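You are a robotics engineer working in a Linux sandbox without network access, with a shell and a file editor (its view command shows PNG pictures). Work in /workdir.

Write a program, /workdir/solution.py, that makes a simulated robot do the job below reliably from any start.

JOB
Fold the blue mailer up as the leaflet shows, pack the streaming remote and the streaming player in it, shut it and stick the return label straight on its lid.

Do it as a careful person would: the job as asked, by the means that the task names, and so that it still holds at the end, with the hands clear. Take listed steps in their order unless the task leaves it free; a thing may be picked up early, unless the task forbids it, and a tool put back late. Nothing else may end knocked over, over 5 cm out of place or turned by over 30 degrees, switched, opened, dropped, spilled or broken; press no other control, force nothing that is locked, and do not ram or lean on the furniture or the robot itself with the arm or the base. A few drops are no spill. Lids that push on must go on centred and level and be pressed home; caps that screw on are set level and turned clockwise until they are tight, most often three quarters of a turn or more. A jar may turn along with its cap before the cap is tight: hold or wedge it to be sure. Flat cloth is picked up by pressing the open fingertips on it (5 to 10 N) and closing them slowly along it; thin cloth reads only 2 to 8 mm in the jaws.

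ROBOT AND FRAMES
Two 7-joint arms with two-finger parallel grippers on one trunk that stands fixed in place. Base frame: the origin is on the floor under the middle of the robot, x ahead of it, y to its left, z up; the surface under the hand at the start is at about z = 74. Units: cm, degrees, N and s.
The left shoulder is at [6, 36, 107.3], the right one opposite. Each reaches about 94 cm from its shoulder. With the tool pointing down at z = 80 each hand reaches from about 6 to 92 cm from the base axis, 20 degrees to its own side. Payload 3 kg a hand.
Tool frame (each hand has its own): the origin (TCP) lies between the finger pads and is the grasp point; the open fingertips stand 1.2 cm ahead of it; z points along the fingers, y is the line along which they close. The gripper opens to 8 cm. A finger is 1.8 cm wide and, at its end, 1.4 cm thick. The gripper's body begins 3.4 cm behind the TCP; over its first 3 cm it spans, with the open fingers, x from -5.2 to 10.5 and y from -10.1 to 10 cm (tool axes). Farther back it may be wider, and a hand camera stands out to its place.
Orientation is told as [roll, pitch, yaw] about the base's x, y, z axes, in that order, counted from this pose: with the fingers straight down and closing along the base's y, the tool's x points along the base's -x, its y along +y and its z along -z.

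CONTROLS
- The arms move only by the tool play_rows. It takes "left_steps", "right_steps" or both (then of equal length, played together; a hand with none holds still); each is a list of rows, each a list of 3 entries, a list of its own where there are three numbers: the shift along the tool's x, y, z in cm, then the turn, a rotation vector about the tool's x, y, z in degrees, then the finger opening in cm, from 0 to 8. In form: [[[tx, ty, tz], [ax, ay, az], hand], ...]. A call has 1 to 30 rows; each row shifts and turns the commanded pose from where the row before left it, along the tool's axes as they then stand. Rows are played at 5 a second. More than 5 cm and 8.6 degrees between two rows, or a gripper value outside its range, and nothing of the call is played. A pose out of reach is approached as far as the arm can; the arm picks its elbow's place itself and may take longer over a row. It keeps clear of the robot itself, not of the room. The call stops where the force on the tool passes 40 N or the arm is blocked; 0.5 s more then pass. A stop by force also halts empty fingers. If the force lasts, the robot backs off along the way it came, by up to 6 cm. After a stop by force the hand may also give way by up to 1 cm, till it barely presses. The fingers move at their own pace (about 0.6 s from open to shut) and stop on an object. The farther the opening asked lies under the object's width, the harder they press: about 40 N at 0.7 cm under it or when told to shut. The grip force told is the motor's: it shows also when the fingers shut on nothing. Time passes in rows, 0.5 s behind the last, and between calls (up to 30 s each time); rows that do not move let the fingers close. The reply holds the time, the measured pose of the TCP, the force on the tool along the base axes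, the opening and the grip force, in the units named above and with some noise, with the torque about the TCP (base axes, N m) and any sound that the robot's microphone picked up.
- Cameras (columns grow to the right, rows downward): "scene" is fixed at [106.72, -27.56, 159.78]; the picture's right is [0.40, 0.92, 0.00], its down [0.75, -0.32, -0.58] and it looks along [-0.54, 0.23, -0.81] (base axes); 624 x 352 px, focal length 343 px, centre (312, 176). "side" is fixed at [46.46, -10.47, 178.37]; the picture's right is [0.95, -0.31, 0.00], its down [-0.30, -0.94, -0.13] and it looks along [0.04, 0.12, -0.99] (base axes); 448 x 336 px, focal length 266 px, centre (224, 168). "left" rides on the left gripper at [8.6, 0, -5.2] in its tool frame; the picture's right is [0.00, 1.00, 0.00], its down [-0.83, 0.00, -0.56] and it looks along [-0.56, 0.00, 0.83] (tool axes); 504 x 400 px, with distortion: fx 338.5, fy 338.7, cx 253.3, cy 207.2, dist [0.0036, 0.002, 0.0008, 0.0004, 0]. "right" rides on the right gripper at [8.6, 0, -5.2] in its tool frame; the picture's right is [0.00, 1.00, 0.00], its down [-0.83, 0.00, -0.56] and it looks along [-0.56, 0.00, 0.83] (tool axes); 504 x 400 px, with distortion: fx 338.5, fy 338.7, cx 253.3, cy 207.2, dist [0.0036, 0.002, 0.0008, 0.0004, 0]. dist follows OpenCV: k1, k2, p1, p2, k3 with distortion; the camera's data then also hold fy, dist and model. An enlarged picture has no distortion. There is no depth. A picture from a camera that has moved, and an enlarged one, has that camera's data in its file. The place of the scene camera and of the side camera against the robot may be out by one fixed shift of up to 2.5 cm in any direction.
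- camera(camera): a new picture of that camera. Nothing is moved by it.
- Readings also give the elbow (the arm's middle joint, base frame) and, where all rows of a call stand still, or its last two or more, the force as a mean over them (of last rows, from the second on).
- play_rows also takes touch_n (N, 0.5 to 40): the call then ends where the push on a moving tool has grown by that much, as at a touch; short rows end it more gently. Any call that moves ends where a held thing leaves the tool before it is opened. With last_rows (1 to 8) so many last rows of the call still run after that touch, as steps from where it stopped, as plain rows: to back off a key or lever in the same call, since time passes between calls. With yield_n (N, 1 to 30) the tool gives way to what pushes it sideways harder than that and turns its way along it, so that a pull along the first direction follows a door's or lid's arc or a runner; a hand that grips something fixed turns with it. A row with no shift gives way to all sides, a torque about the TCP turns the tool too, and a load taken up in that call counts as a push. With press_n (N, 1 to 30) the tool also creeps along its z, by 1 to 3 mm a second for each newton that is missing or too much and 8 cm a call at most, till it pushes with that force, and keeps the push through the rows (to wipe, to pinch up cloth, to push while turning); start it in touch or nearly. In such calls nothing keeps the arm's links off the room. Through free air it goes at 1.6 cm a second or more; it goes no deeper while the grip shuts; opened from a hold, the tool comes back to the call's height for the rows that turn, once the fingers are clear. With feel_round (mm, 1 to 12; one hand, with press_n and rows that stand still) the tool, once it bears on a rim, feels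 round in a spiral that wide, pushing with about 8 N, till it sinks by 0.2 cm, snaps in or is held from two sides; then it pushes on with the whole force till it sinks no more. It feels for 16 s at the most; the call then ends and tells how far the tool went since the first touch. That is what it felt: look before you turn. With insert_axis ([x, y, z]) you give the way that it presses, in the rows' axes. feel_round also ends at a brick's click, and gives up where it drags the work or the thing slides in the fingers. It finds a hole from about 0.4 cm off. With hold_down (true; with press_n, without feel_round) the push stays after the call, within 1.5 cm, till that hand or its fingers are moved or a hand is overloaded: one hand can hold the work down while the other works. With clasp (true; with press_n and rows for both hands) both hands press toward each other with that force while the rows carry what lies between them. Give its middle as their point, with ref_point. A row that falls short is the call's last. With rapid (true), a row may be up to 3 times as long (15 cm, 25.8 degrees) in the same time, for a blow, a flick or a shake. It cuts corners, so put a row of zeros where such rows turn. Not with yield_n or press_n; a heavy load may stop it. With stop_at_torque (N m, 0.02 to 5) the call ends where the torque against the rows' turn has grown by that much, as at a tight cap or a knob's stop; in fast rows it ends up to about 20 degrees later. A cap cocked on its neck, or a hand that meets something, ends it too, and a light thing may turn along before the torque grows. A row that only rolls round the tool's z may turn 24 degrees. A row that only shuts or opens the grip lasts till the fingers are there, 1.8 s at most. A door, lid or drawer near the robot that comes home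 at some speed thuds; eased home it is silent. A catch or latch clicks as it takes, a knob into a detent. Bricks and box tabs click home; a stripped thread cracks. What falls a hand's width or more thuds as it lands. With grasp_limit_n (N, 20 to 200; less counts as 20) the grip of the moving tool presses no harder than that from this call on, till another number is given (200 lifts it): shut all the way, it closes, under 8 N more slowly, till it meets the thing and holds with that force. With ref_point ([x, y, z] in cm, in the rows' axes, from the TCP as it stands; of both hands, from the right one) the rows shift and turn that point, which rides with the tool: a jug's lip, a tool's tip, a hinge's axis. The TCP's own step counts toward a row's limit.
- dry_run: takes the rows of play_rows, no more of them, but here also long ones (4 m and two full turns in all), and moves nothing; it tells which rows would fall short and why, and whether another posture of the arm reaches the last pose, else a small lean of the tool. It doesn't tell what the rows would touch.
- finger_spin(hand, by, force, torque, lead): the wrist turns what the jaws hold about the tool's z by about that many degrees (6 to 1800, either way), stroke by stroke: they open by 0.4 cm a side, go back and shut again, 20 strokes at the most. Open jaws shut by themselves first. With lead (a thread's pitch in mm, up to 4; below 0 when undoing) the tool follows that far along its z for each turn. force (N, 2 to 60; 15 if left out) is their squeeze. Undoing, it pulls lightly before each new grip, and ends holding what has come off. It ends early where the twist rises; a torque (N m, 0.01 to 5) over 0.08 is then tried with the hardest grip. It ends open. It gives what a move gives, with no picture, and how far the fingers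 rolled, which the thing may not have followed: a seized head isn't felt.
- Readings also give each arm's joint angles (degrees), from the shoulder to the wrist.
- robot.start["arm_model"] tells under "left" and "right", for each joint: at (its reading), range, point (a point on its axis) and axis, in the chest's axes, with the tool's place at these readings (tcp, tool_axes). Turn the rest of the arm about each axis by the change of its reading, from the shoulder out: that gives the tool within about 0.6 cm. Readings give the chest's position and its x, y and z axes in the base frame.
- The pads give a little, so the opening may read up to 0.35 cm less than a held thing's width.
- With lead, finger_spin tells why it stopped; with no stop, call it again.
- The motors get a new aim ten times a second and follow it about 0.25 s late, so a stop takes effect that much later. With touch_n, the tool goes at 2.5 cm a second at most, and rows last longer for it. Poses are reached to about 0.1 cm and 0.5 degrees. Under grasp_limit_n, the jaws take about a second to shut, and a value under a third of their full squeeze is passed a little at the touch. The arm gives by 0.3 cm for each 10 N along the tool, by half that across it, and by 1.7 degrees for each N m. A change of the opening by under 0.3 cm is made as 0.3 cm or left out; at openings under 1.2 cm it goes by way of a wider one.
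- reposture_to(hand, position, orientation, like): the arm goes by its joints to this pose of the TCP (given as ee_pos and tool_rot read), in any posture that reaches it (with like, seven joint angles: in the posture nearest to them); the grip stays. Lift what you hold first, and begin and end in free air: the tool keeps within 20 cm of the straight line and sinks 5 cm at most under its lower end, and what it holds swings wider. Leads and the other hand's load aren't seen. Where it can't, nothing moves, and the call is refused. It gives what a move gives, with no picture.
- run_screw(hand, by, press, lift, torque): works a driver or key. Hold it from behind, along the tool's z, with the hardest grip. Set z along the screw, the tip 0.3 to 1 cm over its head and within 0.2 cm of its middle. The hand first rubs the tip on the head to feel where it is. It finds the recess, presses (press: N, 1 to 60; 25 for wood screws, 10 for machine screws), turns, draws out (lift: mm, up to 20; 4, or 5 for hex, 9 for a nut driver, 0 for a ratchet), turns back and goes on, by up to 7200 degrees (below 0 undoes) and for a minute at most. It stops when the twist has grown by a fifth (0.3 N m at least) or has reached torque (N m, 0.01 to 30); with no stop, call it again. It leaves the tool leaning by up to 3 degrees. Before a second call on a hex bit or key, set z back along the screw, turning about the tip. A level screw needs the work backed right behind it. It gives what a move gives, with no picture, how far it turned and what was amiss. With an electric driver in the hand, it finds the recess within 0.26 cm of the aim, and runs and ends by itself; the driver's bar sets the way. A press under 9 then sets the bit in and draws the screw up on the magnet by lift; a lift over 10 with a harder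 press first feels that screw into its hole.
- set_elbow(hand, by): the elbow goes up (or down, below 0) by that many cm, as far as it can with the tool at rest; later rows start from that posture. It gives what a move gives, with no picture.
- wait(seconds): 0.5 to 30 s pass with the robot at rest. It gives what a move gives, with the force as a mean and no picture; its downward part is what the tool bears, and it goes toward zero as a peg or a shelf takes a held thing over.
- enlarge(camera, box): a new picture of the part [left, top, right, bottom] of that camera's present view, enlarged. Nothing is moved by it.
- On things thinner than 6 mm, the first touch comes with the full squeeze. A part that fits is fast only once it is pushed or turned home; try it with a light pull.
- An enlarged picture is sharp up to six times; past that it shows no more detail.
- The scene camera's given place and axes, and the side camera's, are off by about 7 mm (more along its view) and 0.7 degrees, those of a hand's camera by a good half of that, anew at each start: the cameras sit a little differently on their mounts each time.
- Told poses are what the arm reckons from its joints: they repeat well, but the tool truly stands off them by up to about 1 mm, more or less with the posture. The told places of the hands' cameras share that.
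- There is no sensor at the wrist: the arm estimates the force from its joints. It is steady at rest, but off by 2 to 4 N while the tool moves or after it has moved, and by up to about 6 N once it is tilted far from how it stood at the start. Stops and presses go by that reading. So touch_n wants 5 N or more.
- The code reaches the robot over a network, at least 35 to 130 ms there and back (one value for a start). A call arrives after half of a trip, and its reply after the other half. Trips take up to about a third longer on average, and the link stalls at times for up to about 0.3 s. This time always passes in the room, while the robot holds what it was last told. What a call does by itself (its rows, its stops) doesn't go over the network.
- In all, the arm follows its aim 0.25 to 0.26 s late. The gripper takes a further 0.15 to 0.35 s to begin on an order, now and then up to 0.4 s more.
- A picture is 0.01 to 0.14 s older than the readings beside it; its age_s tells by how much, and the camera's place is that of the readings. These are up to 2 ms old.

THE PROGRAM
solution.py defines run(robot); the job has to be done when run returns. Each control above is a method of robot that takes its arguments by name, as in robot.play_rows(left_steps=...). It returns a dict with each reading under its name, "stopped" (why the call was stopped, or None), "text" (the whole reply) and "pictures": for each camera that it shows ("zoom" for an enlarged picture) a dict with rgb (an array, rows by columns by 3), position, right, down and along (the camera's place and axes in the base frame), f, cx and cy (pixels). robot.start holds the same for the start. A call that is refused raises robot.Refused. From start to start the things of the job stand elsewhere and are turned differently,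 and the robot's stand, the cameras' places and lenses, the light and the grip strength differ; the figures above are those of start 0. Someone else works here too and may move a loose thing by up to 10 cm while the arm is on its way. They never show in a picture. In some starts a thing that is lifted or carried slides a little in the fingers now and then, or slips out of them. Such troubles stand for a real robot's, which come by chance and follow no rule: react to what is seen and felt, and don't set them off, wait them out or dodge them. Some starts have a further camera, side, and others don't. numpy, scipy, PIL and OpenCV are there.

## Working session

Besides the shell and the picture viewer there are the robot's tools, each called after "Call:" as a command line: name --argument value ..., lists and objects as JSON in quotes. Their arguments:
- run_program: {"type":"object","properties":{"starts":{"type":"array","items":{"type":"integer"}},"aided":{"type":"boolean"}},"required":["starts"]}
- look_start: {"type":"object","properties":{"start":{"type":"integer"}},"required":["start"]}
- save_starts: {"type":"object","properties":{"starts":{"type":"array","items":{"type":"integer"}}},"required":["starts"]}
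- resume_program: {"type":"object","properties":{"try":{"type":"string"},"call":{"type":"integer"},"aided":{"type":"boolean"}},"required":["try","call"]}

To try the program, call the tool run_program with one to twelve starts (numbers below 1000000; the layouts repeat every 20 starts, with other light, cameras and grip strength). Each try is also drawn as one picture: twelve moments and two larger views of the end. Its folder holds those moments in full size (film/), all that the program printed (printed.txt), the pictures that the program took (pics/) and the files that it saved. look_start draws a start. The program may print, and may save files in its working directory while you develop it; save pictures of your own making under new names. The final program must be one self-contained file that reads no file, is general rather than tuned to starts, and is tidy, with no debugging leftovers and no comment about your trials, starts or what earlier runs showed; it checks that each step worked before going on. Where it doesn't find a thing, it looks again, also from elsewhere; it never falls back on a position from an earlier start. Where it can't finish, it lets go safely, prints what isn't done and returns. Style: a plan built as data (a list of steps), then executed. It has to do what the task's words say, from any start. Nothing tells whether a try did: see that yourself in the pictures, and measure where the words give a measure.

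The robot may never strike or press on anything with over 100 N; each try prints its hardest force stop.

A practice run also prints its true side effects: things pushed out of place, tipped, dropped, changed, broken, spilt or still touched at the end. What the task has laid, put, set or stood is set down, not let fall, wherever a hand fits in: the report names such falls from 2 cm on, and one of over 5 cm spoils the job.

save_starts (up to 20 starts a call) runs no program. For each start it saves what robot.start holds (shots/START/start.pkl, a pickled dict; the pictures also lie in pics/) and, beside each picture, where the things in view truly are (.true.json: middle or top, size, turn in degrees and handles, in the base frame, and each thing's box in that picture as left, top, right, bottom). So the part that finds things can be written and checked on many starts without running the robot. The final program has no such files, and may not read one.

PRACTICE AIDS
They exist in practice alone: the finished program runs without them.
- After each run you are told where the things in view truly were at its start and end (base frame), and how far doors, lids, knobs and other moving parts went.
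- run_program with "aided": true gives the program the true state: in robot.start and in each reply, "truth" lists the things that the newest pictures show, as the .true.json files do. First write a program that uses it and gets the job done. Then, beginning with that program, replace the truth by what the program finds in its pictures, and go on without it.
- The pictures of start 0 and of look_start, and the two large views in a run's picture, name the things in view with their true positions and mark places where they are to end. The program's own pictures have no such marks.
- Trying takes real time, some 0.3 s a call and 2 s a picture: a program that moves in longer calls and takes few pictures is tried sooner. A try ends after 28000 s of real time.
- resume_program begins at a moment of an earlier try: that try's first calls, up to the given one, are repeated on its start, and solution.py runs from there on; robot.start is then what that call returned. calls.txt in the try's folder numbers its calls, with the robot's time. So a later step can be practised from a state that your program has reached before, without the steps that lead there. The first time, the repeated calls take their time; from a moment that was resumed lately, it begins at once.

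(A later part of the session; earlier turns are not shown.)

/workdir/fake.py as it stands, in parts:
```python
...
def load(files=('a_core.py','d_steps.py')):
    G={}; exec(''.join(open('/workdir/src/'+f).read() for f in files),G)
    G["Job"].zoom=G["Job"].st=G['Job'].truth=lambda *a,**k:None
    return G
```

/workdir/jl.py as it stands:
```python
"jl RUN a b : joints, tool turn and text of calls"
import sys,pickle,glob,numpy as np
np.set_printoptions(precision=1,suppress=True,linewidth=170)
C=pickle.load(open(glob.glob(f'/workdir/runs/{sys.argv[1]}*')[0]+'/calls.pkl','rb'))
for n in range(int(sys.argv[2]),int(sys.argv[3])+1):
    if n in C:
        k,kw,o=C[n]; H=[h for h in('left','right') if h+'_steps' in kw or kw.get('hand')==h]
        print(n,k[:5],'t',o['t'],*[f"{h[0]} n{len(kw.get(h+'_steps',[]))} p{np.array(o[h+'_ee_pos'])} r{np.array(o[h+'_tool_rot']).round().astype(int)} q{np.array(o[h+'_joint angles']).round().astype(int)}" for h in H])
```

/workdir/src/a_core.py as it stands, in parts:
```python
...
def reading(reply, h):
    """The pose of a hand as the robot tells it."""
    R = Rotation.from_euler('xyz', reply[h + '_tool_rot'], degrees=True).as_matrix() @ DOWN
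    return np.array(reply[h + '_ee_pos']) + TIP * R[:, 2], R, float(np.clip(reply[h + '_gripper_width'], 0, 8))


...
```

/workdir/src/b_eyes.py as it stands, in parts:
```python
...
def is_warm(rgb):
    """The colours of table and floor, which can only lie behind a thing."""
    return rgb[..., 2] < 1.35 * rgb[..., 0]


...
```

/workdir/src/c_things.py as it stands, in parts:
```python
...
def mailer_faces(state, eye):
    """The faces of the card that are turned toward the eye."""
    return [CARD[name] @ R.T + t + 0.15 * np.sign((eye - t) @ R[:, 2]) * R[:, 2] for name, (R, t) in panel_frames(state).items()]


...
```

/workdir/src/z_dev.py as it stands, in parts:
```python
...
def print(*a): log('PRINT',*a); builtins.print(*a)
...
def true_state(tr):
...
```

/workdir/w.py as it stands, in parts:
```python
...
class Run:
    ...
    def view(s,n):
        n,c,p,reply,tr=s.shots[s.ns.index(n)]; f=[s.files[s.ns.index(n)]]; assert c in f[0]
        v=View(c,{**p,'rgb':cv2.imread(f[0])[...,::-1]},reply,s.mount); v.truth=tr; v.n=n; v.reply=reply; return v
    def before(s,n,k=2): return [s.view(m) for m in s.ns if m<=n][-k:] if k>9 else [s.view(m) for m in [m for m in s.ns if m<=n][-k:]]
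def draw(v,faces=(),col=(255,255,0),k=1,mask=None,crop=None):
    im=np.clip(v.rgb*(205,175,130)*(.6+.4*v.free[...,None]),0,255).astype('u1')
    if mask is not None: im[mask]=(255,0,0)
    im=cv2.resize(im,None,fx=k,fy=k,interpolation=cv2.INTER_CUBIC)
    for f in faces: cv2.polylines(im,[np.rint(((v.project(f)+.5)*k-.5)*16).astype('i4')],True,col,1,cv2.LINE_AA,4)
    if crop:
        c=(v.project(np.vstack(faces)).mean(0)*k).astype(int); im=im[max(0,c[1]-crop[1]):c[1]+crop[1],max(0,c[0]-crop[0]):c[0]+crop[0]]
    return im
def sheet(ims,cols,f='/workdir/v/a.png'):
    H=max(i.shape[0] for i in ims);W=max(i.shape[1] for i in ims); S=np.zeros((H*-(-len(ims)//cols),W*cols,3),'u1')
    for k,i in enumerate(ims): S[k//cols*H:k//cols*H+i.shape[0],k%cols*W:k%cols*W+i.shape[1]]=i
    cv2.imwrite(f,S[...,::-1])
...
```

```bash
cd /workdir && ./lg 0 175
```

```text
/workdir/runs/088_start0
== 0 find the mailer, the table edge and the label @0 t0 real0
  find@22 the label ([64.26, -33.97, 81.5], 4.6) true [64.3, -33.9, 81.5] 5.0 tilt 0
  look@28 m0/0 (52.73 5.94 20.4)  | err (-0.07 -0.06 0.4) 
  edge 40.49 end 66.0 [-0.2  0.1 -0.6 -0.1  0.  -0.3] [ 0.1  0.1 -0.1 -0.1 -0.3  0. ]
== 1 set the remote aside @28 t48 real42
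  find@30 the remote ([54.06, 37.21, 74.0], 79.6) true [54.1, 37.2, 74.8] 80.0 tilt 0
  find@32 the remote ([54.09, 37.15, 74.0], 79.9) true [54.1, 37.2, 74.8] 80.0 tilt 0
  find@44 the remote ([47.5, 53.02, 74.0], -89.9) true [47.6, 53.1, 74.8] -90.0 tilt 0
  look@48 m0 (52.76 5.93 20.4)  | err (-0.04 -0.07 0.4) 
== 2 draw the player aside @48 t82 real71
  find@50 the player ([64.3, 33.19, 74.0], 75.1) true [64.4, 33.2, 74.8] 75.0 tilt 0
  find@52 the player ([64.33, 32.95, 74.0], 74.4) true [64.4, 33.2, 74.8] 75.0 tilt 0
  find@60 the player ([58.83, 44.32, 74.0], 76.3) true [58.9, 44.2, 74.8] 75.0 tilt 0
  look@64 m0 (52.74 5.94 20.4)  | err (-0.06 -0.06 0.4) 
== 3 raise the front wall @64 t115 real103
  look@77 m0 (48.12 -3.00 4.7) LT=4 | err (-0.08 -0.10 -0.3) LT+4 
  look@90 m0 (47.25 -2.43 1.5) LT=4 | err (-0.05 -0.13 -0.5) LT+4 
  look@106 m0 (47.74 -2.55 1.5) F=61 | err (-0.06 -0.15 0.5) 
== 4 bend the back wall @106 t202 real208
  look@110 m0 (42.47 -2.72 -8.5)  | err (-0.06 -0.12 0.1) 
  look@112 m0 (41.45 -2.71 -9.4)  | err (-0.06 -0.11 -0.1) 
  look@122 m0 (41.21 -2.80 -9.6) B=13 lid=5 | err (-0.09 -0.10 0.2) 
  look@124 m0 (41.76 -2.79 -9.3) B=11 lid=4 | err (-0.09 -0.11 0.1) 
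  look@129 m0 (42.29 -2.89 -9.4) B=11 | err (-0.08 -0.09 0.2) 
  look@135 m0 (42.33 -2.86 -9.5) tilt11 B=11 | err (-0.17 -0.06 -0.5) tilt11
== 5 raise the back wall @135 t262 real294
  look@140 m0 (42.32 -2.91 -9.4) B=11 lid=3 | err (-0.08 -0.11 -0.0) 
  look@156 m0 (42.33 -2.84 -9.6) B=70 lid=8 LI=6 | err (-0.07 -0.04 0.4) LI+6 
== 6 crease the front wall @156 t316 real361
  look@169 m0 (55.27 0.25 0.4) F=60 B=65 LT=-4 LI=7 | err (0.07 -0.15 0.4) LI+7 
  STOP@176 crease_front:925 stopped in row 15 (right hand): the force on the tool changed by as much as was asked; the commanded pose now 
  STOP@177 crease_front:925 stopped in row 7 (right hand): the force on the tool changed by as much as was asked; the commanded pose now l
  look@188 m8/8/8/8 (55.95 0.34 2.1) F=122 B=66 LT=-5 LI=9 LFE=-3 RFE=-4 | err (0.05 -0.06 0.1) LT-4 LI+8 LFE+13 RFE+13 
PRINT crease the front wall: the crease front stands at 122 degrees
  look@190 m7/7/7/7 (55.96 0.34 2.1) F=134 B=65 LI=4 LFE=-5 RFE=-5 | err (0.06 -0.06 0.1) LI+4 LFE+11 RFE+11 
== 6 crease the front wall @190 t393 real473
  STOP@197 crease_front:925 stopped in row 17 (right hand): the force on the tool changed by as much as was asked; the commanded pose now 
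  look@208 m4 (56.30 0.40 3.1) F=90 B=65 LI=4 LFE=-25 RFE=-25 | err (-0.00 -0.10 0.1) LI+4 
== 7 fold the left ears in @208 t450 real530
  look@235 m1 (56.26 0.42 3.3) F=86 B=60 LI=5 LFE=61 LBE=86 RT=4 RFE=-25 | err (0.06 -0.08 0.3) LI+5 LFE-14 RT+4 
== 8 fold the right ears in @235 t520 real700
  look@248 m1 (55.11 10.95 -0.1) B=59 LI=4 LFE=67 LBE=89 RT=5 RFE=-25 | err (0.00 -0.04 -0.1) LI+4 LFE-8 
  look@275 m0 (55.11 10.99 -0.0) B=57 LI=4 LFE=68 RT=5 RFE=72 RBE=89 | err (0.01 -0.09 -0.0) LI+4 LFE-7 
== 9 raise the right side wall @275 t615 real899
  look@298 m8/8/8/8 (55.16 10.98 0.1) B=58 LI=4 LFE=70 RO=45 RI=-7 | err (-0.05 -0.05 -0.1) LFE-5 
== 10 roll the right inner wall in and lock it @298 t668 real1021
  >>@315 latch:1032 heard: click, click
  look@328 m0 (55.31 10.85 -0.1) F=92 B=86 lid=-0 LI=4 LFE=72 RO=90 RT=80 RI=100 RFE=90 RBE=90 | err (0.00 -0.14 -0.1) F+4 LI+4 
== 11 raise the left side wall @328 t750 real1144
  look@340 m0 (54.94 0.04 -0.2) LI=4 LFE=72 | err (0.04 -0.06 -0.2) LI+4 
  look@361 m10/10/10/10 (55.07 -0.14 -0.5) LO=44 LI=7 LFE=81 | err (0.10 -0.17 -0.2) LT-13 LI+6 LFE-4 
== 12 roll the left inner wall in and lock it @361 t826 real1273
  >>@377 latch:1032 heard: click, click
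  look@388 m0 (55.22 -0.24 -0.3) F=90 B=90 lid=-3 LO=90 LT=80 LI=100 LFE=90 LBE=90 | err (0.09 -0.14 0.1) 
== 13 fold the left wing in @388 t894 real1364
  look@406 m2 (55.03 -0.47 0.5) LW=95 | err (0.03 -0.27 -0.1) RT-5 
== 14 fold the right wing in @406 t939 real1419
  look@418 m1 (55.15 4.82 0.4) LW=99 | err (0.05 0.02 0.4) LW+7 
  look@436 m0 (55.02 4.77 -0.1) LW=97 RW=96 | err (0.12 -0.13 -0.1) LT-5 LI+5 LW+4 RW+4 
== 15 fold the tuck flap in @436 t1009 real1497
  look@460 m1 (55.13 4.91 -0.2) lid=-55 tuck=59 | err (0.13 0.01 -0.2) LT-5 LI+6 
== 16 pack the remote @460 t1064 real1573
  find@462 the remote ([47.51, 52.95, 74.0], -89.7) true [47.6, 53.1, 74.8] -90.0 tilt 0
  find@477 the remote ([55.5, 5.75, 74.3], -90.0) true [55.2, 5.4, 75.1] 89.0 tilt 0
  look@482 m1 (55.47 4.91 -0.2)  | err (0.07 -0.09 -0.2) LT-5 LI+6 
== 17 pack the player @482 t1109 real1620
  find@484 the player ([58.9, 44.36, 74.0], 75.5) true [58.9, 44.2, 74.8] 75.0 tilt 0
  find@499 the player ([55.28, 5.17, 75.9], -90.7) true [55.3, 5.2, 76.7] -90.0 tilt 0
  look@504 m26/26/26/26 (55.47 4.91 -0.2)  | err (0.27 0.81 3.8) LT-5 LI+6 
PRINT pack the player: the mailer is not to be made out
  look@506 m26/26/26/26 (55.47 4.91 -0.2)  | err (0.27 0.81 3.8) LT-5 LI+6 
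PRINT pack the player: the mailer is not to be made out
== 17 pack the player @506 t1151 real1669
  find@508 the player ([55.23, 5.15, 75.9], -90.4) true [55.3, 5.2, 76.7] -90.0 tilt 0
  look@513 m26/24/26/26 (55.47 4.91 -0.2)  | err (0.27 0.81 3.8) LT-5 LI+6 
PRINT pack the player: the mailer is not to be made out
  look@515 m26/26/26/26 (55.47 4.91 -0.2)  | err (0.27 0.81 3.8) LT-5 LI+6 
PRINT pack the player: the mailer is not to be made out
== 17 pack the player @515 t1167 real1686
  find@517 the player ([55.25, 5.15, 75.9], -90.7) true [55.3, 5.2, 76.7] -90.0 tilt 0
  look@522 m27/27/27/27 (55.47 4.91 -0.2)  | err (0.27 0.81 3.8) LT-5 LI+6 
PRINT pack the player: the mailer is not to be made out
  look@524 m27/27/27/27 (55.47 4.91 -0.2)  | err (0.27 0.81 3.8) LT-5 LI+6 
PRINT pack the player: the mailer is not to be made out
== 17 pack the player @524 t1182 real1705
PRINT pack the player: dev: skipped
  look@526 m27/27/27/27 (55.47 4.91 -0.2)  | err (0.27 0.81 3.8) LT-5 LI+6 
PRINT pack the player: the mailer is not to be made out
END @526 real1710
/workdir/runs/088_start17
== 0 find the mailer, the table edge and the label @0 t0 real0
  find@22 the label ([42.48, -34.22, 81.5], -17.0) true [42.5, -34.2, 81.5] -17.0 tilt 0
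  look@28 m0/0 (43.63 -13.62 54.5)  | err (-0.05 -0.03 -0.1) 
  edge 25.46 end 61.0 [-0.2 -0.1  0.9 -0.2 -0.6 -0. ] [ 0.4 -0.2 -0.6  0.5 -0.   0.1]
== 1 set the remote aside @28 t48 real42
  find@30 the remote ([38.21, 25.62, 74.0], 11.3) true [38.3, 25.6, 74.8] 11.0 tilt 0
  find@32 the remote ([38.2, 25.73, 74.0], 11.4) true [38.3, 25.6, 74.8] 11.0 tilt 0
  find@44 the remote ([37.25, 52.99, 74.0], -89.6) true [37.4, 53.0, 74.8] -90.0 tilt 0
  look@48 m0 (43.63 -13.65 54.5)  | err (-0.05 -0.05 -0.1) 
== 2 draw the player aside @48 t87 real77
  find@50 the player ([52.72, 30.27, 74.0], -81.0) true [52.9, 30.4, 74.8] -81.0 tilt 0
  find@52 the player ([52.82, 30.2, 74.0], -81.1) true [52.9, 30.4, 74.8] -81.0 tilt 0
  find@60 the player ([44.05, 43.72, 74.0], -81.0) true [44.1, 44.0, 74.8] -81.0 tilt 0
  look@64 m0 (43.63 -13.63 54.5)  | err (-0.05 -0.03 -0.1) 
== 3 raise the front wall @64 t122 real113
  look@79 m0 (31.96 -3.74 9.1) LI=-4 | err (-0.14 -0.04 0.1) 
  look@92 m0 (32.47 -2.35 2.3)  | err (-0.13 -0.05 0.3) 
  look@108 m0 (33.58 -2.16 2.6) F=56 | err (-0.12 -0.06 0.6) 
== 4 bend the back wall @108 t220 real241
  look@112 m0 (27.35 -2.48 -8.3)  | err (-0.11 -0.08 0.1) 
  look@114 m0 (26.37 -2.53 -9.1)  | err (-0.13 -0.05 0.1) 
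  look@124 m0 (26.17 -2.53 -9.5) B=12 lid=6 | err (-0.08 -0.13 0.1) 
  look@126 m0 (29.68 -2.65 -9.0) B=9 lid=6 | err (-0.04 -0.11 0.1) 
  look@131 m0 (33.34 -2.68 -9.1) B=9 lid=5 | err (-0.06 -0.10 0.1) 
  look@136 m0 (36.63 -2.57 -9.2) B=9 lid=5 LT=4 | err (-0.07 -0.05 -0.0) 
  look@141 m0 (38.13 -2.63 -9.3) B=10 lid=4 LT=4 | err (-0.07 -0.03 0.0) 
  look@146 m0 (38.71 -2.72 -9.3) B=10 lid=4 LT=4 | err (-0.05 -0.02 0.2) 
  look@148 m0 (39.17 -2.75 -9.1) B=9 lid=5 LT=4 | err (-0.06 -0.03 0.1) 
  look@154 m0 (39.23 -2.79 -9.0) tilt10 B=10 lid=4 | err (-0.17 -0.09 0.0) tilt11
== 5 raise the back wall @154 t316 real381
  look@159 m0 (39.22 -2.75 -9.0) B=9 lid=5 LT=4 | err (-0.05 -0.05 0.5) LT+4 
  look@175 m1 (39.13 -2.67 -9.2) B=70 lid=7 | err (-0.07 0.03 -0.2) 
== 6 crease the front wall @175 t371 real450
  look@188 m0 (53.08 0.02 -0.4) B=65 RI=4 | err (-0.02 -0.08 0.6) RI+4 
  STOP@195 crease_front:925 stopped in row 15 (right hand): the force on the tool changed by as much as was asked; the commanded pose now 
  STOP@196 crease_front:925 stopped in row 7 (right hand): the force on the tool changed by as much as was asked; the commanded pose now l
  look@207 m1 (53.61 0.07 0.9) F=87 B=65 LFE=-19 RI=5 RFE=-19 | err (0.01 -0.03 -0.1) RI+5 
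== 7 fold the left ears in @207 t450 real548
  look@234 m2 (53.54 0.05 1.0) F=86 B=58 LFE=70 LBE=87 RI=5 | err (-0.06 -0.05 -0.0) RI+5 
== 8 fold the right ears in @234 t521 real715
  look@247 m1 (52.42 11.03 0.4) B=58 LT=6 LFE=69 RI=5 | err (-0.08 -0.07 0.4) LT+6 LFE-6 
  look@274 m0 (52.41 11.08 0.7) F=86 B=58 LO=-4 LT=8 LFE=71 RI=4 RFE=84 RBE=89 | err (-0.09 -0.02 0.7) LO-4 LT+8 LFE-4 
== 9 raise the right side wall @274 t619 real923
  look@297 m15/15/15/15 (52.35 11.01 0.8) B=58 LT=9 LFE=71 RO=40 RI=6 RFE=84 RBE=89 | err (-0.05 0.01 -0.2) LO-4 LT+8 LFE-4 
== 10 roll the right inner wall in and lock it @297 t672 real1046
  >>@314 latch:1032 heard: click, click
  look@327 m0 (52.42 10.88 0.7) F=88 B=85 lid=1 LT=4 LFE=72 RO=90 RT=80 RI=100 RFE=90 RBE=90 | err (-0.08 -0.12 -0.3) LT+4 
== 11 raise the left side wall @327 t752 real1173
  look@339 m0 (52.34 0.06 0.2) LFE=72 | err (-0.06 0.06 0.2) 
  look@360 m2 (52.26 -0.12 0.1) F=91 LO=50 | err (-0.14 -0.12 0.1) LO+6 LT-9 
== 12 roll the left inner wall in and lock it @360 t829 real1299
  STOP@371 latch:1032 stopped in row 3 (right hand): the force on the tool passed its limit at 40 N (the readings are from after the
PRINT roll the left inner wall in and lock it: stopped in row 3 (right hand): the force on the tool passed its limit at 40 N (the readings are from after the stop); the comman
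  STOP@372 let_go:1339 stopped in row 1 (right hand): the force on the tool passed its limit at 40 N (the readings are from after the
  look@382 m56/56/57/57 (52.26 -0.12 0.1) F=91 lid=2 LO=50 | err (0.26 0.28 -0.9) LT-82 
PRINT roll the left inner wall in and lock it: the mailer is not to be made out
== 12 roll the left inner wall in and lock it @382 t882 real1368
  >>@385 hold_down:733 heard: click, click
PRINT roll the left inner wall in and lock it: the tabs have not clicked home
  look@443 m57/57/57/57 (52.26 -0.12 0.1) F=91 lid=2 LO=50 | err (1.66 0.05 -3.0) LO-40 LT-90 
PRINT roll the left inner wall in and lock it: the mailer is not to be made out
== 12 roll the left inner wall in and lock it @443 t1011 real1556
PRINT roll the left inner wall in and lock it: the tabs have not clicked home
  look@504 m63/63/63/55 (52.26 -0.12 0.1) F=91 lid=2 LO=50 | err (2.76 0.08 -3.9) LT-91 
PRINT roll the left inner wall in and lock it: the mailer is not to be made out
== 12 roll the left inner wall in and lock it @504 t1138 real1752
PRINT roll the left inner wall in and lock it: dev: skipped
  look@506 m56/56/56/56 (52.26 -0.12 0.1) F=91 lid=2 LO=50 | err (2.76 0.08 -3.9) LT-91 
PRINT roll the left inner wall in and lock it: the mailer is not to be made out
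END @506 real1760
```

```bash
cd /workdir && ./lo 088_start17 12 210 | head -28; echo; ./lo 088_start0 12 210 | head -24; python3 jl.py 088_start17 369 373; cat reg.py
```

```text
== 12 roll the left inner wall in and lock it @360 t829 real1299
   [hold_down:731 @361] r:[ -4.4 -11.1  11.3] F[ 0  0 -1] g0.00 | (52.41 0.01 -0.0) B=88 LFE=84
   [hold_down:732 @362] r:[-3.4 -8.9  8.1] F[-1  0  1] g0.00 | (52.41 0.01 -0.0) B=88 LFE=84
   [hold_down:733 @363] r:[-3.4 -8.8  6.7] F[0 1 3] g0.00 | (52.41 0.01 -0.0) B=88 LFE=84
   [hold_down:734 @364] r:[-3.4 -8.8  6.6] F[-2  1 15] g0.00 | (52.41 0.01 -0.0) B=88 LFE=84
   [roll_inner:1014 @365] l:[-1.6 25.   8.4] F[1 1 0] g5.19 | (52.41 0.01 -0.0) B=88 LT=6
   [roll_inner:1015 @366] l:[-1.4 12.1  9.4] F[ 2  2 -1] g5.19 | (52.40 0.03 0.0) tilt1 LO=90 LT=9 LFE=90 LBE=90
   [roll_inner:1016 @367] l:[-1.4  7.9  6.8] F[2 1 1] g5.19 | (52.43 0.03 -0.3) LO=90 LT=57 LI=11 LFE=90 LBE=90
   [roll_inner:1018 @368] l:[-1.3  7.5  5.1] F[1 4 4] g4.64 | (52.43 0.02 -0.2) LO=90 LT=85 LI=10 LFE=90 LBE=90
   [roll_inner:1019 @369] l:[-1.4  7.8  3.5] F[2 0 3] g3.55 | (52.43 -0.08 -0.2) LO=90 LT=99 LI=32 LFE=90 LBE=90
   [latch:1029 @370] l:[-1.5  8.3  1.9] F[ 1 -1  2] g2.42 | (52.40 -0.17 0.0) LO=89 LT=98 LI=63 LFE=89 LBE=89
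  STOP@371 latch:1032 stopped in row 3 (right hand): the force on the tool passed its limit at 40 N (the readings are from after the
   [latch:1032 @371] l:[-1.5  8.4  2.1] F[2 1 2] g1.68 | (52.38 -0.36 -0.4) LO=90 LT=75 LI=95 LFE=90 LBE=89
PRINT roll the left inner wall in and lock it: stopped in row 3 (right hand): the force on the tool passed its limit at 40 N (the readings are from after the stop); the commanded pose is now the measured one
  STOP@372 let_go:1339 stopped in row 1 (right hand): the force on the tool passed its limit at 40 N (the readings are from after the
   [let_go:1339 @372] l:[-1.5  8.6  2.1] F[1 0 1] g4.13 | (52.50 -0.43 -0.0) LO=90 LT=79 LI=100 LFE=90 LBE=90
   [let_go:1339 @373] l:[-2.2  8.5  7. ] F[1 0 0] g4.13 | (52.50 -0.40 0.0) LO=90 LT=80 LI=100 LFE=90 LBE=90
   [let_go:1339 @374] r:[ -4.4 -11.3  11.2] F[1 1 0] g2.50 | (51.98 -0.39 1.5) LO=90 LT=80 LI=99 LFE=90 LBE=90
   [park:187 @375] l:[-2.2  8.6 27.9] F[ 1  0 -1] g4.13 | (52.01 -0.39 1.1) 
   [park:187 @378] r:[ -4.5 -11.4  27.8] F[1 2 0] g2.50 | (52.01 -0.39 1.1) 
  look@382 m56/56/57/57 (52.26 -0.12 0.1) F=91 lid=2 LO=50 | err (0.26 0.28 -0.9) LT-82 
PRINT roll the left inner wall in and lock it: the mailer is not to be made out
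== 12 roll the left inner wall in and lock it @382 t882 real1368
   [hold_down:731 @383] r:[ -4.3 -10.8  11.4] F[0 1 2] g0.00 | (52.01 -0.39 1.1) LT=80
   [hold_down:732 @384] r:[-3.4 -8.9  8.1] F[0 0 0] g0.00 | (52.01 -0.39 1.1) LT=80
  >>@385 hold_down:733 heard: click, click
   [hold_down:733 @385] r:[-3.4 -8.9  6.9] F[0 0 6] g0.00 | (52.01 -0.39 1.1) B=89 LT=80
   [hold_down:734 @386] r:[-3.3 -8.8  6.8] F[-2 -1 16] g0.00 | (52.01 -0.39 1.1) B=89 LT=80

== 12 roll the left inner wall in and lock it @361 t826 real1273
   [hold_down:731 @362] r:[ -4.4 -10.9  11.5] F[ 1  0 -1] g0.00 | (55.00 0.03 -0.6) B=88 LFE=85
   [hold_down:732 @363] r:[-3.4 -8.8  8.1] F[ 1  0 -1] g0.00 | (55.00 0.03 -0.6) B=88 LFE=85
   [hold_down:733 @364] r:[-3.4 -8.9  6.6] F[2 0 1] g0.00 | (55.00 0.03 -0.6) B=88 LFE=85
   [hold_down:734 @365] r:[-3.3 -8.9  6.6] F[-2 -1 15] g0.00 | (55.00 0.03 -0.6) B=88 LFE=85
   [roll_inner:1014 @366] l:[-1.4 24.9  8.5] F[-1  0  2] g5.18 | (55.00 0.03 -0.6) B=88 LT=14
   [roll_inner:1015 @367] l:[-1.4 12.2  9.5] F[-2  0  2] g5.18 | (55.00 0.03 -0.6) tilt1 LO=86 LT=17 LFE=89 LBE=89
   [roll_inner:1016 @368] l:[-1.5  7.9  6.8] F[-1  1  3] g5.18 | (55.00 0.03 -0.6) LO=90 LT=56 LI=11 LFE=90 LBE=90
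   [roll_inner:1018 @369] l:[-1.4  7.5  5.1] F[-1  2  5] g4.74 | (55.00 0.04 -0.6) LO=90 LT=84 LI=10 LFE=90 LBE=90
   [roll_inner:1019 @370] l:[-1.4  7.9  3.7] F[-1  4  7] g3.46 | (55.00 -0.06 -0.6) LO=90 LT=99 LI=31 LFE=90 LBE=90
   [latch:1029 @371] l:[-1.6  8.2  1.9] F[-1 -4  1] g2.40 | (55.03 -0.25 -0.9) LO=89 LT=97 LI=64 LFE=89 LBE=89
   [latch:1032 @372] l:[-1.5  8.5  2. ] F[0 0 4] g1.79 | (55.08 -0.25 -0.9) LO=90 LT=77 LI=91 LFE=90 LBE=90
   [latch:1032 @373] l:[-1.5  8.8  2.1] F[-1 -1  5] g1.22 | (55.08 -0.25 -0.9) LO=90 LT=70 LI=106 LFE=90 LBE=90
   [latch:1032 @374] l:[-1.6  8.8  2.1] F[ 1 -8  5] g1.18 | (55.00 -0.14 -0.6) LO=90 LT=69 LI=111 LFE=90 LBE=90
   [latch:1032 @375] l:[-1.6  8.9  2.1] F[ 0 -8  5] g1.31 | (55.00 -0.04 -0.6) LO=90 LT=66 LI=114 LFE=90 LBE=90
   [latch:1032 @376] l:[-1.6  9.   2. ] F[-2 -3  4] g1.06 | (55.00 -0.04 -0.6) LO=90 LT=77 LI=103 LFE=90 LBE=90
  >>@377 latch:1032 heard: click, click
   [latch:1032 @377] l:[-1.6  9.1  2. ] F[-2  2  1] g0.93 | (55.00 -0.04 -0.6) LO=90 LT=82 LI=98 LFE=90 LBE=90
   [let_up:745 @378] r:[ -4.3 -10.9  10.8] F[ 2 -1 -1] g0.00 | (55.13 -0.11 -0.3) LO=90 LT=82 LI=98 LFE=90 LBE=90
   [park:187 @379] r:[ -4.3 -10.9  27.8] F[ 2 -1 -3] g0.00 | (55.21 -0.08 0.0) B=89 LO=90 LT=82 LI=98 LFE=90 LBE=90
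   [unpinch:759 @382] l:[-1.5  9.   2. ] F[ 0 -1  0] g3.52 | (55.12 -0.11 -0.3) B=89 LO=90 LT=82 LI=97 LFE=90 LBE=90
   [unpinch:760 @383] l:[-2.4  9.1  7.9] F[0 1 0] g3.52 | (55.12 -0.11 -0.3) B=89 LO=90 LT=82 LI=97 LFE=90 LBE=90
   [park:187 @384] l:[-2.6  9.1 27.9] F[ 0 -1  1] g3.52 | (55.12 -0.11 -0.3) B=89 LO=90 LT=82 LI=97 LFE=90 LBE=90
  look@388 m0 (55.22 -0.24 -0.3) F=90 B=90 lid=-3 LO=90 LT=80 LI=100 LFE=90 LBE=90 | err (0.09 -0.14 0.1) 
369 play_ t 860.7 l n12 p[50.7  8.  78.7] r[-15  -8   0] q[ 34  27   3 134  55   7 -18]
370 play_ t 863.3 l n10 p[50.6  8.2 77.1] r[ 0 -8  0] q[ 61  32 -23 133  32  13  11]
371 play_ t 864.3 l n3 p[50.6  8.3 77.3] r[ 0 -8  0] q[ 60  32 -23 133  32  13  10]
372 play_ t 865.4 l n9 p[50.6  8.5 77.2] r[ 0 -8  0] q[ 60  32 -22 133  32  13  10]
373 play_ t 867.7 l n9 p[49.9  8.4 82.2] r[ 0 -8  0] q[ 67  24 -30 137  26  18  16]
"regression of look() over saved runs"
from w import *
import os
from multiprocessing import Pool
os.environ['OMP_NUM_THREADS']='1'; cv2.setNumThreads(1)
def lockd(s): return {('outer',s):90,('top',s):80,('inner',s):100,('front ear',s):90,('back ear',s):90}
def one(a):
    r,n=a; R=Run(r); C=pickle.load(open(R.d+'/calls.pkl','rb')); rec=C['look',n]
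    before,shape,changed,T,k,e=rec[:6]; before={'tilt':0.,**before}; shape={'tilt':0.,**shape}
    m=max(x for x in C if isinstance(x,int) and x<=n); T={**true_state(C[m][2]['truth'])[0],**T} if 'truth' in C[m][2] else T
    if len(rec)>6: fixed=rec[6]
    else:
        fixed={}
        for s in (1,-1):
            if T.get(('inner',s),0)>80 or shape['inner',s]>80 or changed.get(('inner',s),0)>80 and '085' not in r or r=='086_start12' and n>396 and s<0: fixed.update(lockd(s))
        if ('outer',1) in fixed and ('outer',-1) in fixed: fixed.update(front=89,back=88)
    J=Bench.__new__(Bench); vs={v.name:v for v in R.before(n,k)}; J.state,J.shape,J.locked=before,shape,fixed; J.view=lambda h:vs[h]
    J.arms=type('A',(),{'parked':lambda s,h:h in vs})(); t=time.time(); M=[]
    def mis(s,st): M.append(_m(s,st)); return M[-1]
    Fit.misfit=mis
    try: J.look(changed); bad=''
    except Trouble: bad='FAIL'
    e=J.state; err=[e[k]-T[k] for k in('x','y','yaw')] if 'x' in T else [0,0,0]
    off=['%s%+.0f'%(short(k),e[k]-T[k]) for k in FLAT if k in T and abs(e[k]-T[k])>(5 if isinstance(k,str) else 9)]
    flag=bad or off or max(abs(err[0]),abs(err[1]),abs(err[2])/4)>.25 or len(M)>1
    return (f'{r} {n} k{k} m{"/".join("%.0f"%m for m in M)} {time.time()-t:.0f}s {bad} (%.2f %.2f %.1f) '%tuple(err)+' '.join(off)) if flag else time.time()-t
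_m=Fit.misfit
if __name__=='__main__':
    jobs=[]
    for r in sys.argv[1:]:
        if ':' in r: jobs+=[(r.split(':')[0],int(n)) for n in r.split(':')[1].split(',')]
        else: jobs+=[(r,k[1]) for k in pickle.load(open(glob.glob(f'/workdir/runs/{r}*')[0]+'/calls.pkl','rb')) if isinstance(k,tuple)]
    out=Pool(2).map(one,jobs,1); ok=[o for o in out if not isinstance(o,str)]
    print(*[o for o in out if isinstance(o,str)],sep='\n'); print(len(ok),'fine, mean time %.1f'%np.mean(ok or [0]))
```

```bash
cd /workdir && cat > t.py <<'E'
from w import *
R=Run('088_start0'); C=pickle.load(open(R.d+'/calls.pkl','rb')); ims=[]
e=dict(C['look',504][5]); e.update({k:v for k,v in C['look',504][3].items()})
for v in R.before(504,2):
    ims.append(draw(v,mailer_faces(e,v.place),k=2,crop=(252,200)))
    ims.append(draw(v,mailer_faces(e,v.place),k=2,crop=(252,200),mask=is_warm(v.rgb)))
for n in R.ns:
    if 463<n<500 and reading(R.view(n).reply,'left')[0][2]<80: ims.append(draw(R.view(n)))
sheet(ims,3)
E
python3 t.py && echo ok
```

```text
ok
```

View /workdir/v/a.png

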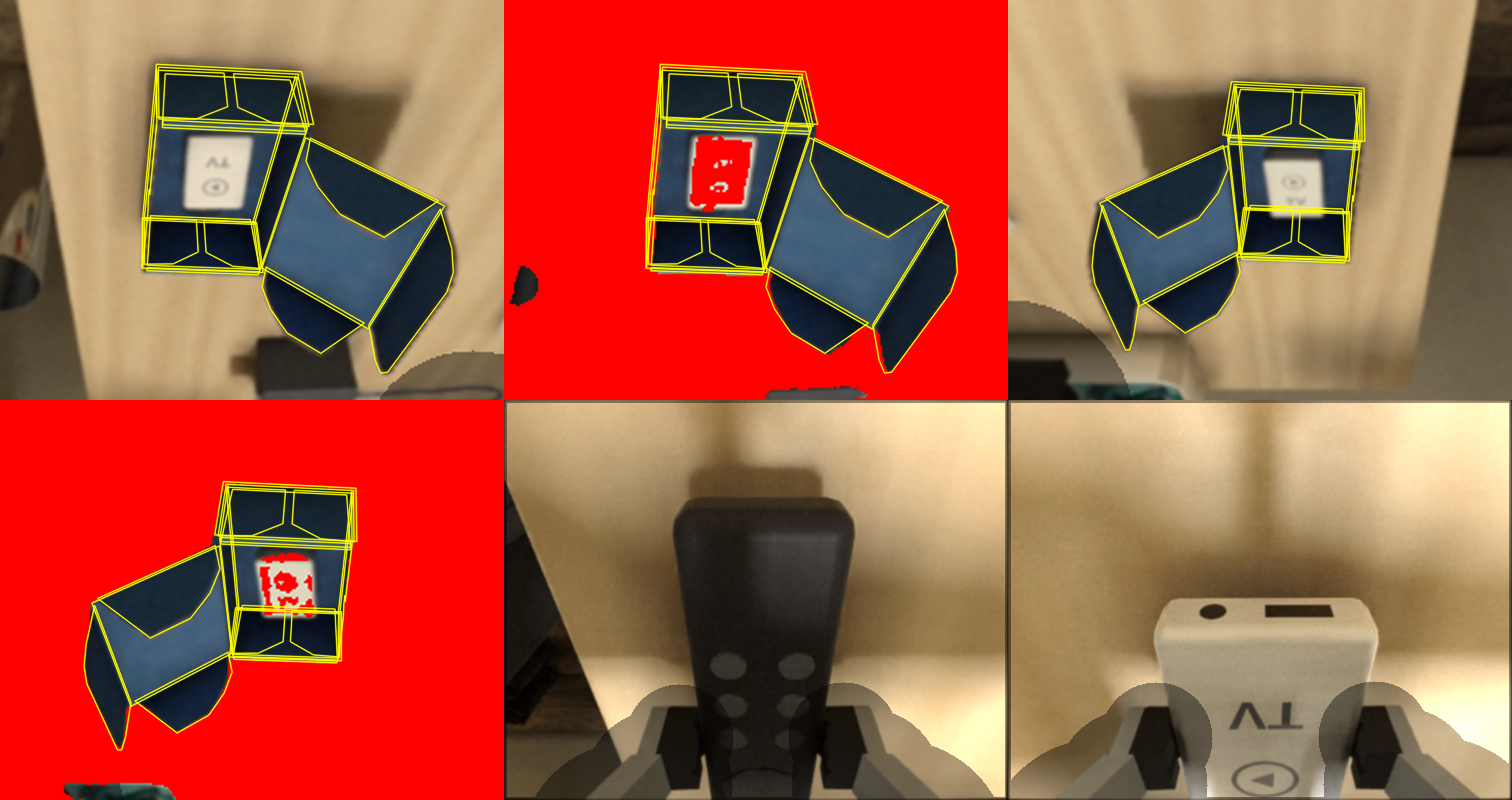

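```bash
cd /workdir && python3 - <<'E'
import pickle
C=pickle.load(open('/workdir/runs/088_start17/calls.pkl','rb'))
for n in (369,370,371,372): r=C[n][2]; print(n,r['right_contact_force'],r['right_ee_pos'],r['right_joint angles'],r['right_elbow'],r['left_elbow'])
print(C[371][2]['text'][-600:])
C=pickle.load(open('/workdir/runs/088_start0/calls.pkl','rb'))
for n in (370,371,372,373,374): r=C[n][2]; print(n,r['right_contact_force'],r['right_ee_pos'])
E
./lo 088_start0 17 200 | head -22;  ./lo 088_start0 6 200 | sed -n 8,34p
```

```text
369 [0.1, -0.6, 15.8] [48.62, -9.57, 81.61] [29.2, 20.2, 5.1, 135.9, 106.3, 15.9, -163.5] [21.92, -26.31, 134.1] [23.82, 23.51, 131.59]
370 [-1.5, -1.6, 15.7] [48.62, -9.58, 81.62] [29.2, 20.2, 5.1, 135.9, 106.0, 15.9, -163.3] [21.92, -26.31, 134.1] [20.09, 17.1, 129.87]
371 [-3.1, -0.6, 10.6] [48.74, -9.61, 81.93] [29.0, 19.8, 5.1, 136.1, 104.8, 16.0, -162.1] [21.81, -26.4, 134.3] [20.21, 17.51, 130.1]
372 [-1.2, 0.3, 2.4] [48.75, -9.59, 81.98] [29.0, 19.7, 5.2, 136.1, 104.3, 15.9, -161.5] [21.7, -26.39, 134.31] [20.32, 17.59, 130.19]
force: [-5.9, -2.16, 25.25]
right_ft_torque: [-0.13, 0.29, 0.02]
right_gripper_width: 0.04
right_grasp_force: 0.1
right_joint angles: [29.0, 19.8, 5.1, 136.1, 104.8, 16.0, -162.1]
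right_elbow: [21.81, -26.4, 134.3]
left joints allow a turn about the tool's z of: [290.0, -130.0]
chest position: [-0.01, -0.03, 107.31]
chest axes: [[1.0, 0.0001, 0.0002], [-0.0001, 1.0, 0.0001], [-0.0002, -0.0001, 1.0]]
stops so far: 1, the hardest at 40 N
stopped in row 3 (right hand): the force on the tool passed its limit at 40 N (the readings are from after the stop); the commanded pose is now the measured one
370 [-0.3, -2.8, 14.6] [51.37, -9.65, 81.57]
371 [1.0, -2.7, 14.9] [51.42, -9.77, 81.58]
372 [1.2, -2.7, 14.2] [51.43, -9.75, 81.58]
373 [1.3, -2.6, 14.1] [51.42, -9.75, 81.58]
374 [1.3, -0.4, 14.1] [51.41, -9.68, 81.59]
== 17 pack the player @482 t1109 real1620
   [hover:1160 @483] l:[ 3.2 39.4 14.9] F[-1  1  2] g8.00 | (55.40 5.00 0.0) LT=85 LI=94
  find@484 the player ([58.9, 44.36, 74.0], 75.5) true [58.9, 44.2, 74.8] 75.0 tilt 0
   [pick:1170 @485] l:[ 3.3 39.5  3.2] F[0 0 0] g8.00 | (55.39 4.96 -0.2) LT=85 LI=94
   [pick:1171 @486] l:[ 3.4 39.5  0.6] F[-1 -1  1] g8.00 | (55.39 4.96 -0.2) LT=85 LI=94
   [pick:1172 @487] l:[ 3.3 39.4  0.6] F[-1 -1  1] g5.60 | (55.39 4.96 -0.2) LT=85 LI=94
   [pick:1173 @488] l:[ 3.3 39.4  0.6] F[ 0 -1  1] g5.12 | (55.39 4.96 -0.2) LT=85 LI=94
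   [carry:1179 @489] l:[ 3.3 39.4  2.5] F[-2  0  0] g5.12 | (55.39 4.96 -0.2) LT=85 LI=94
   [carry:1179 @490] l:[ 3.3 21.   2.6] F[ 0 -1  0] g5.12 | (55.40 4.97 -0.2) LT=85 LI=94 RI=95
   [carry:1179 @492] l:[-2.6  0.4  8.7] F[0 0 0] g5.12 | (55.41 4.07 -3.7) lid=-50 LT=85 LI=94 RT=85 RI=95
   [carry:1179 @493] l:[-0.   0.4  3.6] F[-2 -1  1] g5.12 | (55.38 4.06 -3.9) LT=85 LI=94 RT=85 RI=95
   [pack:1233 @494] l:[-0.   0.5  2.6] F[-1 -1  4] g5.12 | (55.40 4.06 -4.1) LT=85 LI=94 RT=85 RI=95
   [release:1188 @495] l:[-0.1  0.5  2.5] F[-1  1  3] g5.70 | (55.20 4.08 -3.7) tilt1 LT=85 LI=94 RT=85 RI=95
   [pack:1235 @496] l:[-2.6  0.5  9.1] F[-1  1  0] g5.73 | (55.21 4.07 -3.7) LT=85 LI=94 RT=85 RI=95
   [view_from:654 @497] l:[-2.6  0.5 28. ] F[-1  0  0] g5.73 | (55.21 4.07 -3.7) LT=85 LI=94 RT=85
   [view_from:654 @498] l:[ 1.4  0.  20.2] F[ 0 -1  0] g8.00 | (55.21 4.07 -3.7) LT=85 LI=94 RT=85
  find@499 the player ([55.28, 5.17, 75.9], -90.7) true [55.3, 5.2, 76.7] -90.0 tilt 0
   [park:187 @500] l:[ 1.4 -0.  23.4] F[ 0 -1 -2] g8.00 | (55.21 4.07 -3.7) LT=85 LI=94 RT=85
  look@504 m26/26/26/26 (55.47 4.91 -0.2)  | err (0.27 0.81 3.8) LT-5 LI+6 
PRINT pack the player: the mailer is not to be made out
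  look@506 m26/26/26/26 (55.47 4.91 -0.2)  | err (0.27 0.81 3.8) LT-5 LI+6 
PRINT pack the player: the mailer is not to be made out
   [unpinch:759 @163] l:[-6.5  3.2  3.8] F[-3  0  1] g4.99 | (55.22 0.36 0.4) F=61 B=66 lid=4
   [unpinch:760 @164] l:[-8.   3.2  8.5] F[-2  0  1] g4.99 | (55.22 0.36 0.4) F=61 B=66 lid=4
   [park:187 @165] l:[-7.9  3.2 27.3] F[0 0 2] g4.99 | (55.22 0.37 0.3) F=61 B=66 lid=4
  look@169 m0 (55.27 0.25 0.4) F=60 B=65 LT=-4 LI=7 | err (0.07 -0.15 0.4) LI+7 
   [hold_down:731 @170] l:[-0.1 18.9  5.9] F[-1 -1  1] g6.88 | (55.22 0.37 0.3) F=61 B=66 lid=4
   [hold_down:732 @171] l:[-0.  17.5  2.2] F[-1 -1  2] g6.88 | (55.22 0.37 0.3) F=61 B=66 lid=4
   [hold_down:733 @172] l:[ 0.  17.5  0.8] F[1 0 3] g6.88 | (55.22 0.37 0.3) F=61 B=66 lid=4
   [hold_down:734 @173] l:[ 0.1 17.5  0.6] F[-8  0 22] g6.88 | (55.22 0.37 0.3) F=61 B=66 lid=4
   [crease_front:924 @174] r:[-10.5  -4.    3. ] F[ 1 -1 -1] g0.00 | (55.22 0.36 0.4) F=61 B=66
   [crease_front:925 @175] r:[-3.9 -4.   4.6] F[-3  1  0] g0.00 | (55.48 0.34 0.8) F=118 B=66
  STOP@176 crease_front:925 stopped in row 15 (right hand): the force on the tool changed by as much as was asked; the commanded pose now 
   [crease_front:925 @176] r:[-1.9 -3.9  3.3] F[-2 -1  5] g0.00 | (55.86 0.40 1.7) F=142 B=66 LFE=-12 RFE=-12
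  STOP@177 crease_front:925 stopped in row 7 (right hand): the force on the tool changed by as much as was asked; the commanded pose now l
   [crease_front:925 @177] r:[-1.5 -3.9  3.1] F[-4 -2  7] g0.00 | (55.98 0.42 2.1) F=146 B=66 LFE=-21 RFE=-21
   [crease_front:925 @178] r:[-1.2 -3.8  2.5] F[-5 -2 29] g0.00 | (55.98 0.42 2.1) F=153 B=66 LFE=-37 RFE=-37
   [crease_front:927 @179] r:[-8.8 -4.   4.2] F[ 1 -1  0] g0.00 | (55.90 0.40 1.9) F=86 B=66 LFE=-16 RFE=-16
   [let_up:745 @180] l:[ 0.  18.9  5. ] F[ 0 -1  3] g6.88 | (55.92 0.42 2.1) F=86 B=66 LFE=-16 RFE=-16
   [park:187 @181] l:[ 0.1 19.  27.3] F[-2 -1  0] g6.88 | (55.92 0.42 2.1) F=86 B=66 lid=4 LFE=-16 RFE=-16
   [park:187 @184] r:[-8.7 -4.  26.9] F[ 1 -1 -3] g0.00 | (55.91 0.41 2.3) F=86 B=66 lid=4 LFE=-16 RFE=-16
  look@188 m8/8/8/8 (55.95 0.34 2.1) F=122 B=66 LT=-5 LI=9 LFE=-3 RFE=-4 | err (0.05 -0.06 0.1) LT-4 LI+8 LFE+13 RFE+13 
PRINT crease the front wall: the crease front stands at 122 degrees
  look@190 m7/7/7/7 (55.96 0.34 2.1) F=134 B=65 LI=4 LFE=-5 RFE=-5 | err (0.06 -0.06 0.1) LI+4 LFE+11 RFE+11 
== 6 crease the front wall @190 t393 real473
   [hold_down:731 @191] l:[-0.2 18.9  5.9] F[-2  0  1] g6.98 | (55.91 0.42 2.0) F=86 B=66 lid=4 LFE=-16
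   [hold_down:732 @192] l:[-0.  17.5  2.2] F[-1  0  2] g6.98 | (55.91 0.42 2.0) F=86 B=66 lid=4 LFE=-16 RFE=-16
   [hold_down:733 @193] l:[ 0.1 17.5  0.7] F[-2 -1  3] g6.98 | (55.91 0.42 2.0) F=86 B=66 lid=4 LFE=-16 RFE=-16
   [hold_down:734 @194] l:[ 0.1 17.5  0.6] F[-7  0 19] g6.98 | (55.91 0.42 2.0) F=86 B=66 lid=4 LFE=-16 RFE=-16
```

```bash
cd /workdir && grep -B1 "crease front stands" runs/08*/log.txt | cut -c1-190; python3 - <<'E'
import pickle,glob,os
import numpy as np
exec(open('/workdir/w.py').read())
for d in sorted(glob.glob('/workdir/runs/08*')):
    if not os.path.exists(d+'/calls.pkl'): continue
    C=pickle.load(open(d+'/calls.pkl','rb'))
    for k,r in C.items():
        if isinstance(k,tuple) and r[2].get('front')==90:
            m=max(x for x in C if isinstance(x,int) and x<=k[1]); T=true_state(C[m][2]['truth'])[0]
            print(d[-11:],k[1],'seen %.0f'%r[5]['front'],'true',T.get('front'))
E
```

```text
runs/086_start12/log.txt-  look@200 m9 (56.04 0.29 1.9) F=121 B=63 LFE=-3 RFE=-4 | err (0.04 -0.01 -0.1) LFE+12 RFE+12 
runs/086_start12/log.txt:PRINT crease the front wall: the crease front stands at 121 degrees
--
runs/088_start0/log.txt-  look@188 m8/8/8/8 (55.95 0.34 2.1) F=122 B=66 LT=-5 LI=9 LFE=-3 RFE=-4 | err (0.05 -0.06 0.1) LT-4 LI+8 LFE+13 RFE+13 
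runs/088_start0/log.txt:PRINT crease the front wall: the crease front stands at 122 degrees
084_start12 198 seen 84 true None
084_start12 367 seen 83 true None
084_start12 393 seen 93 true None
086_start12 200 seen 121 true None
086_start12 220 seen 90 true None
086_start12 396 seen 90 true None
087_start12 182 seen 102 true None
/088_start0 188 seen 122 true None
/088_start0 208 seen 90 true None
088_start17 207 seen 87 true None
```

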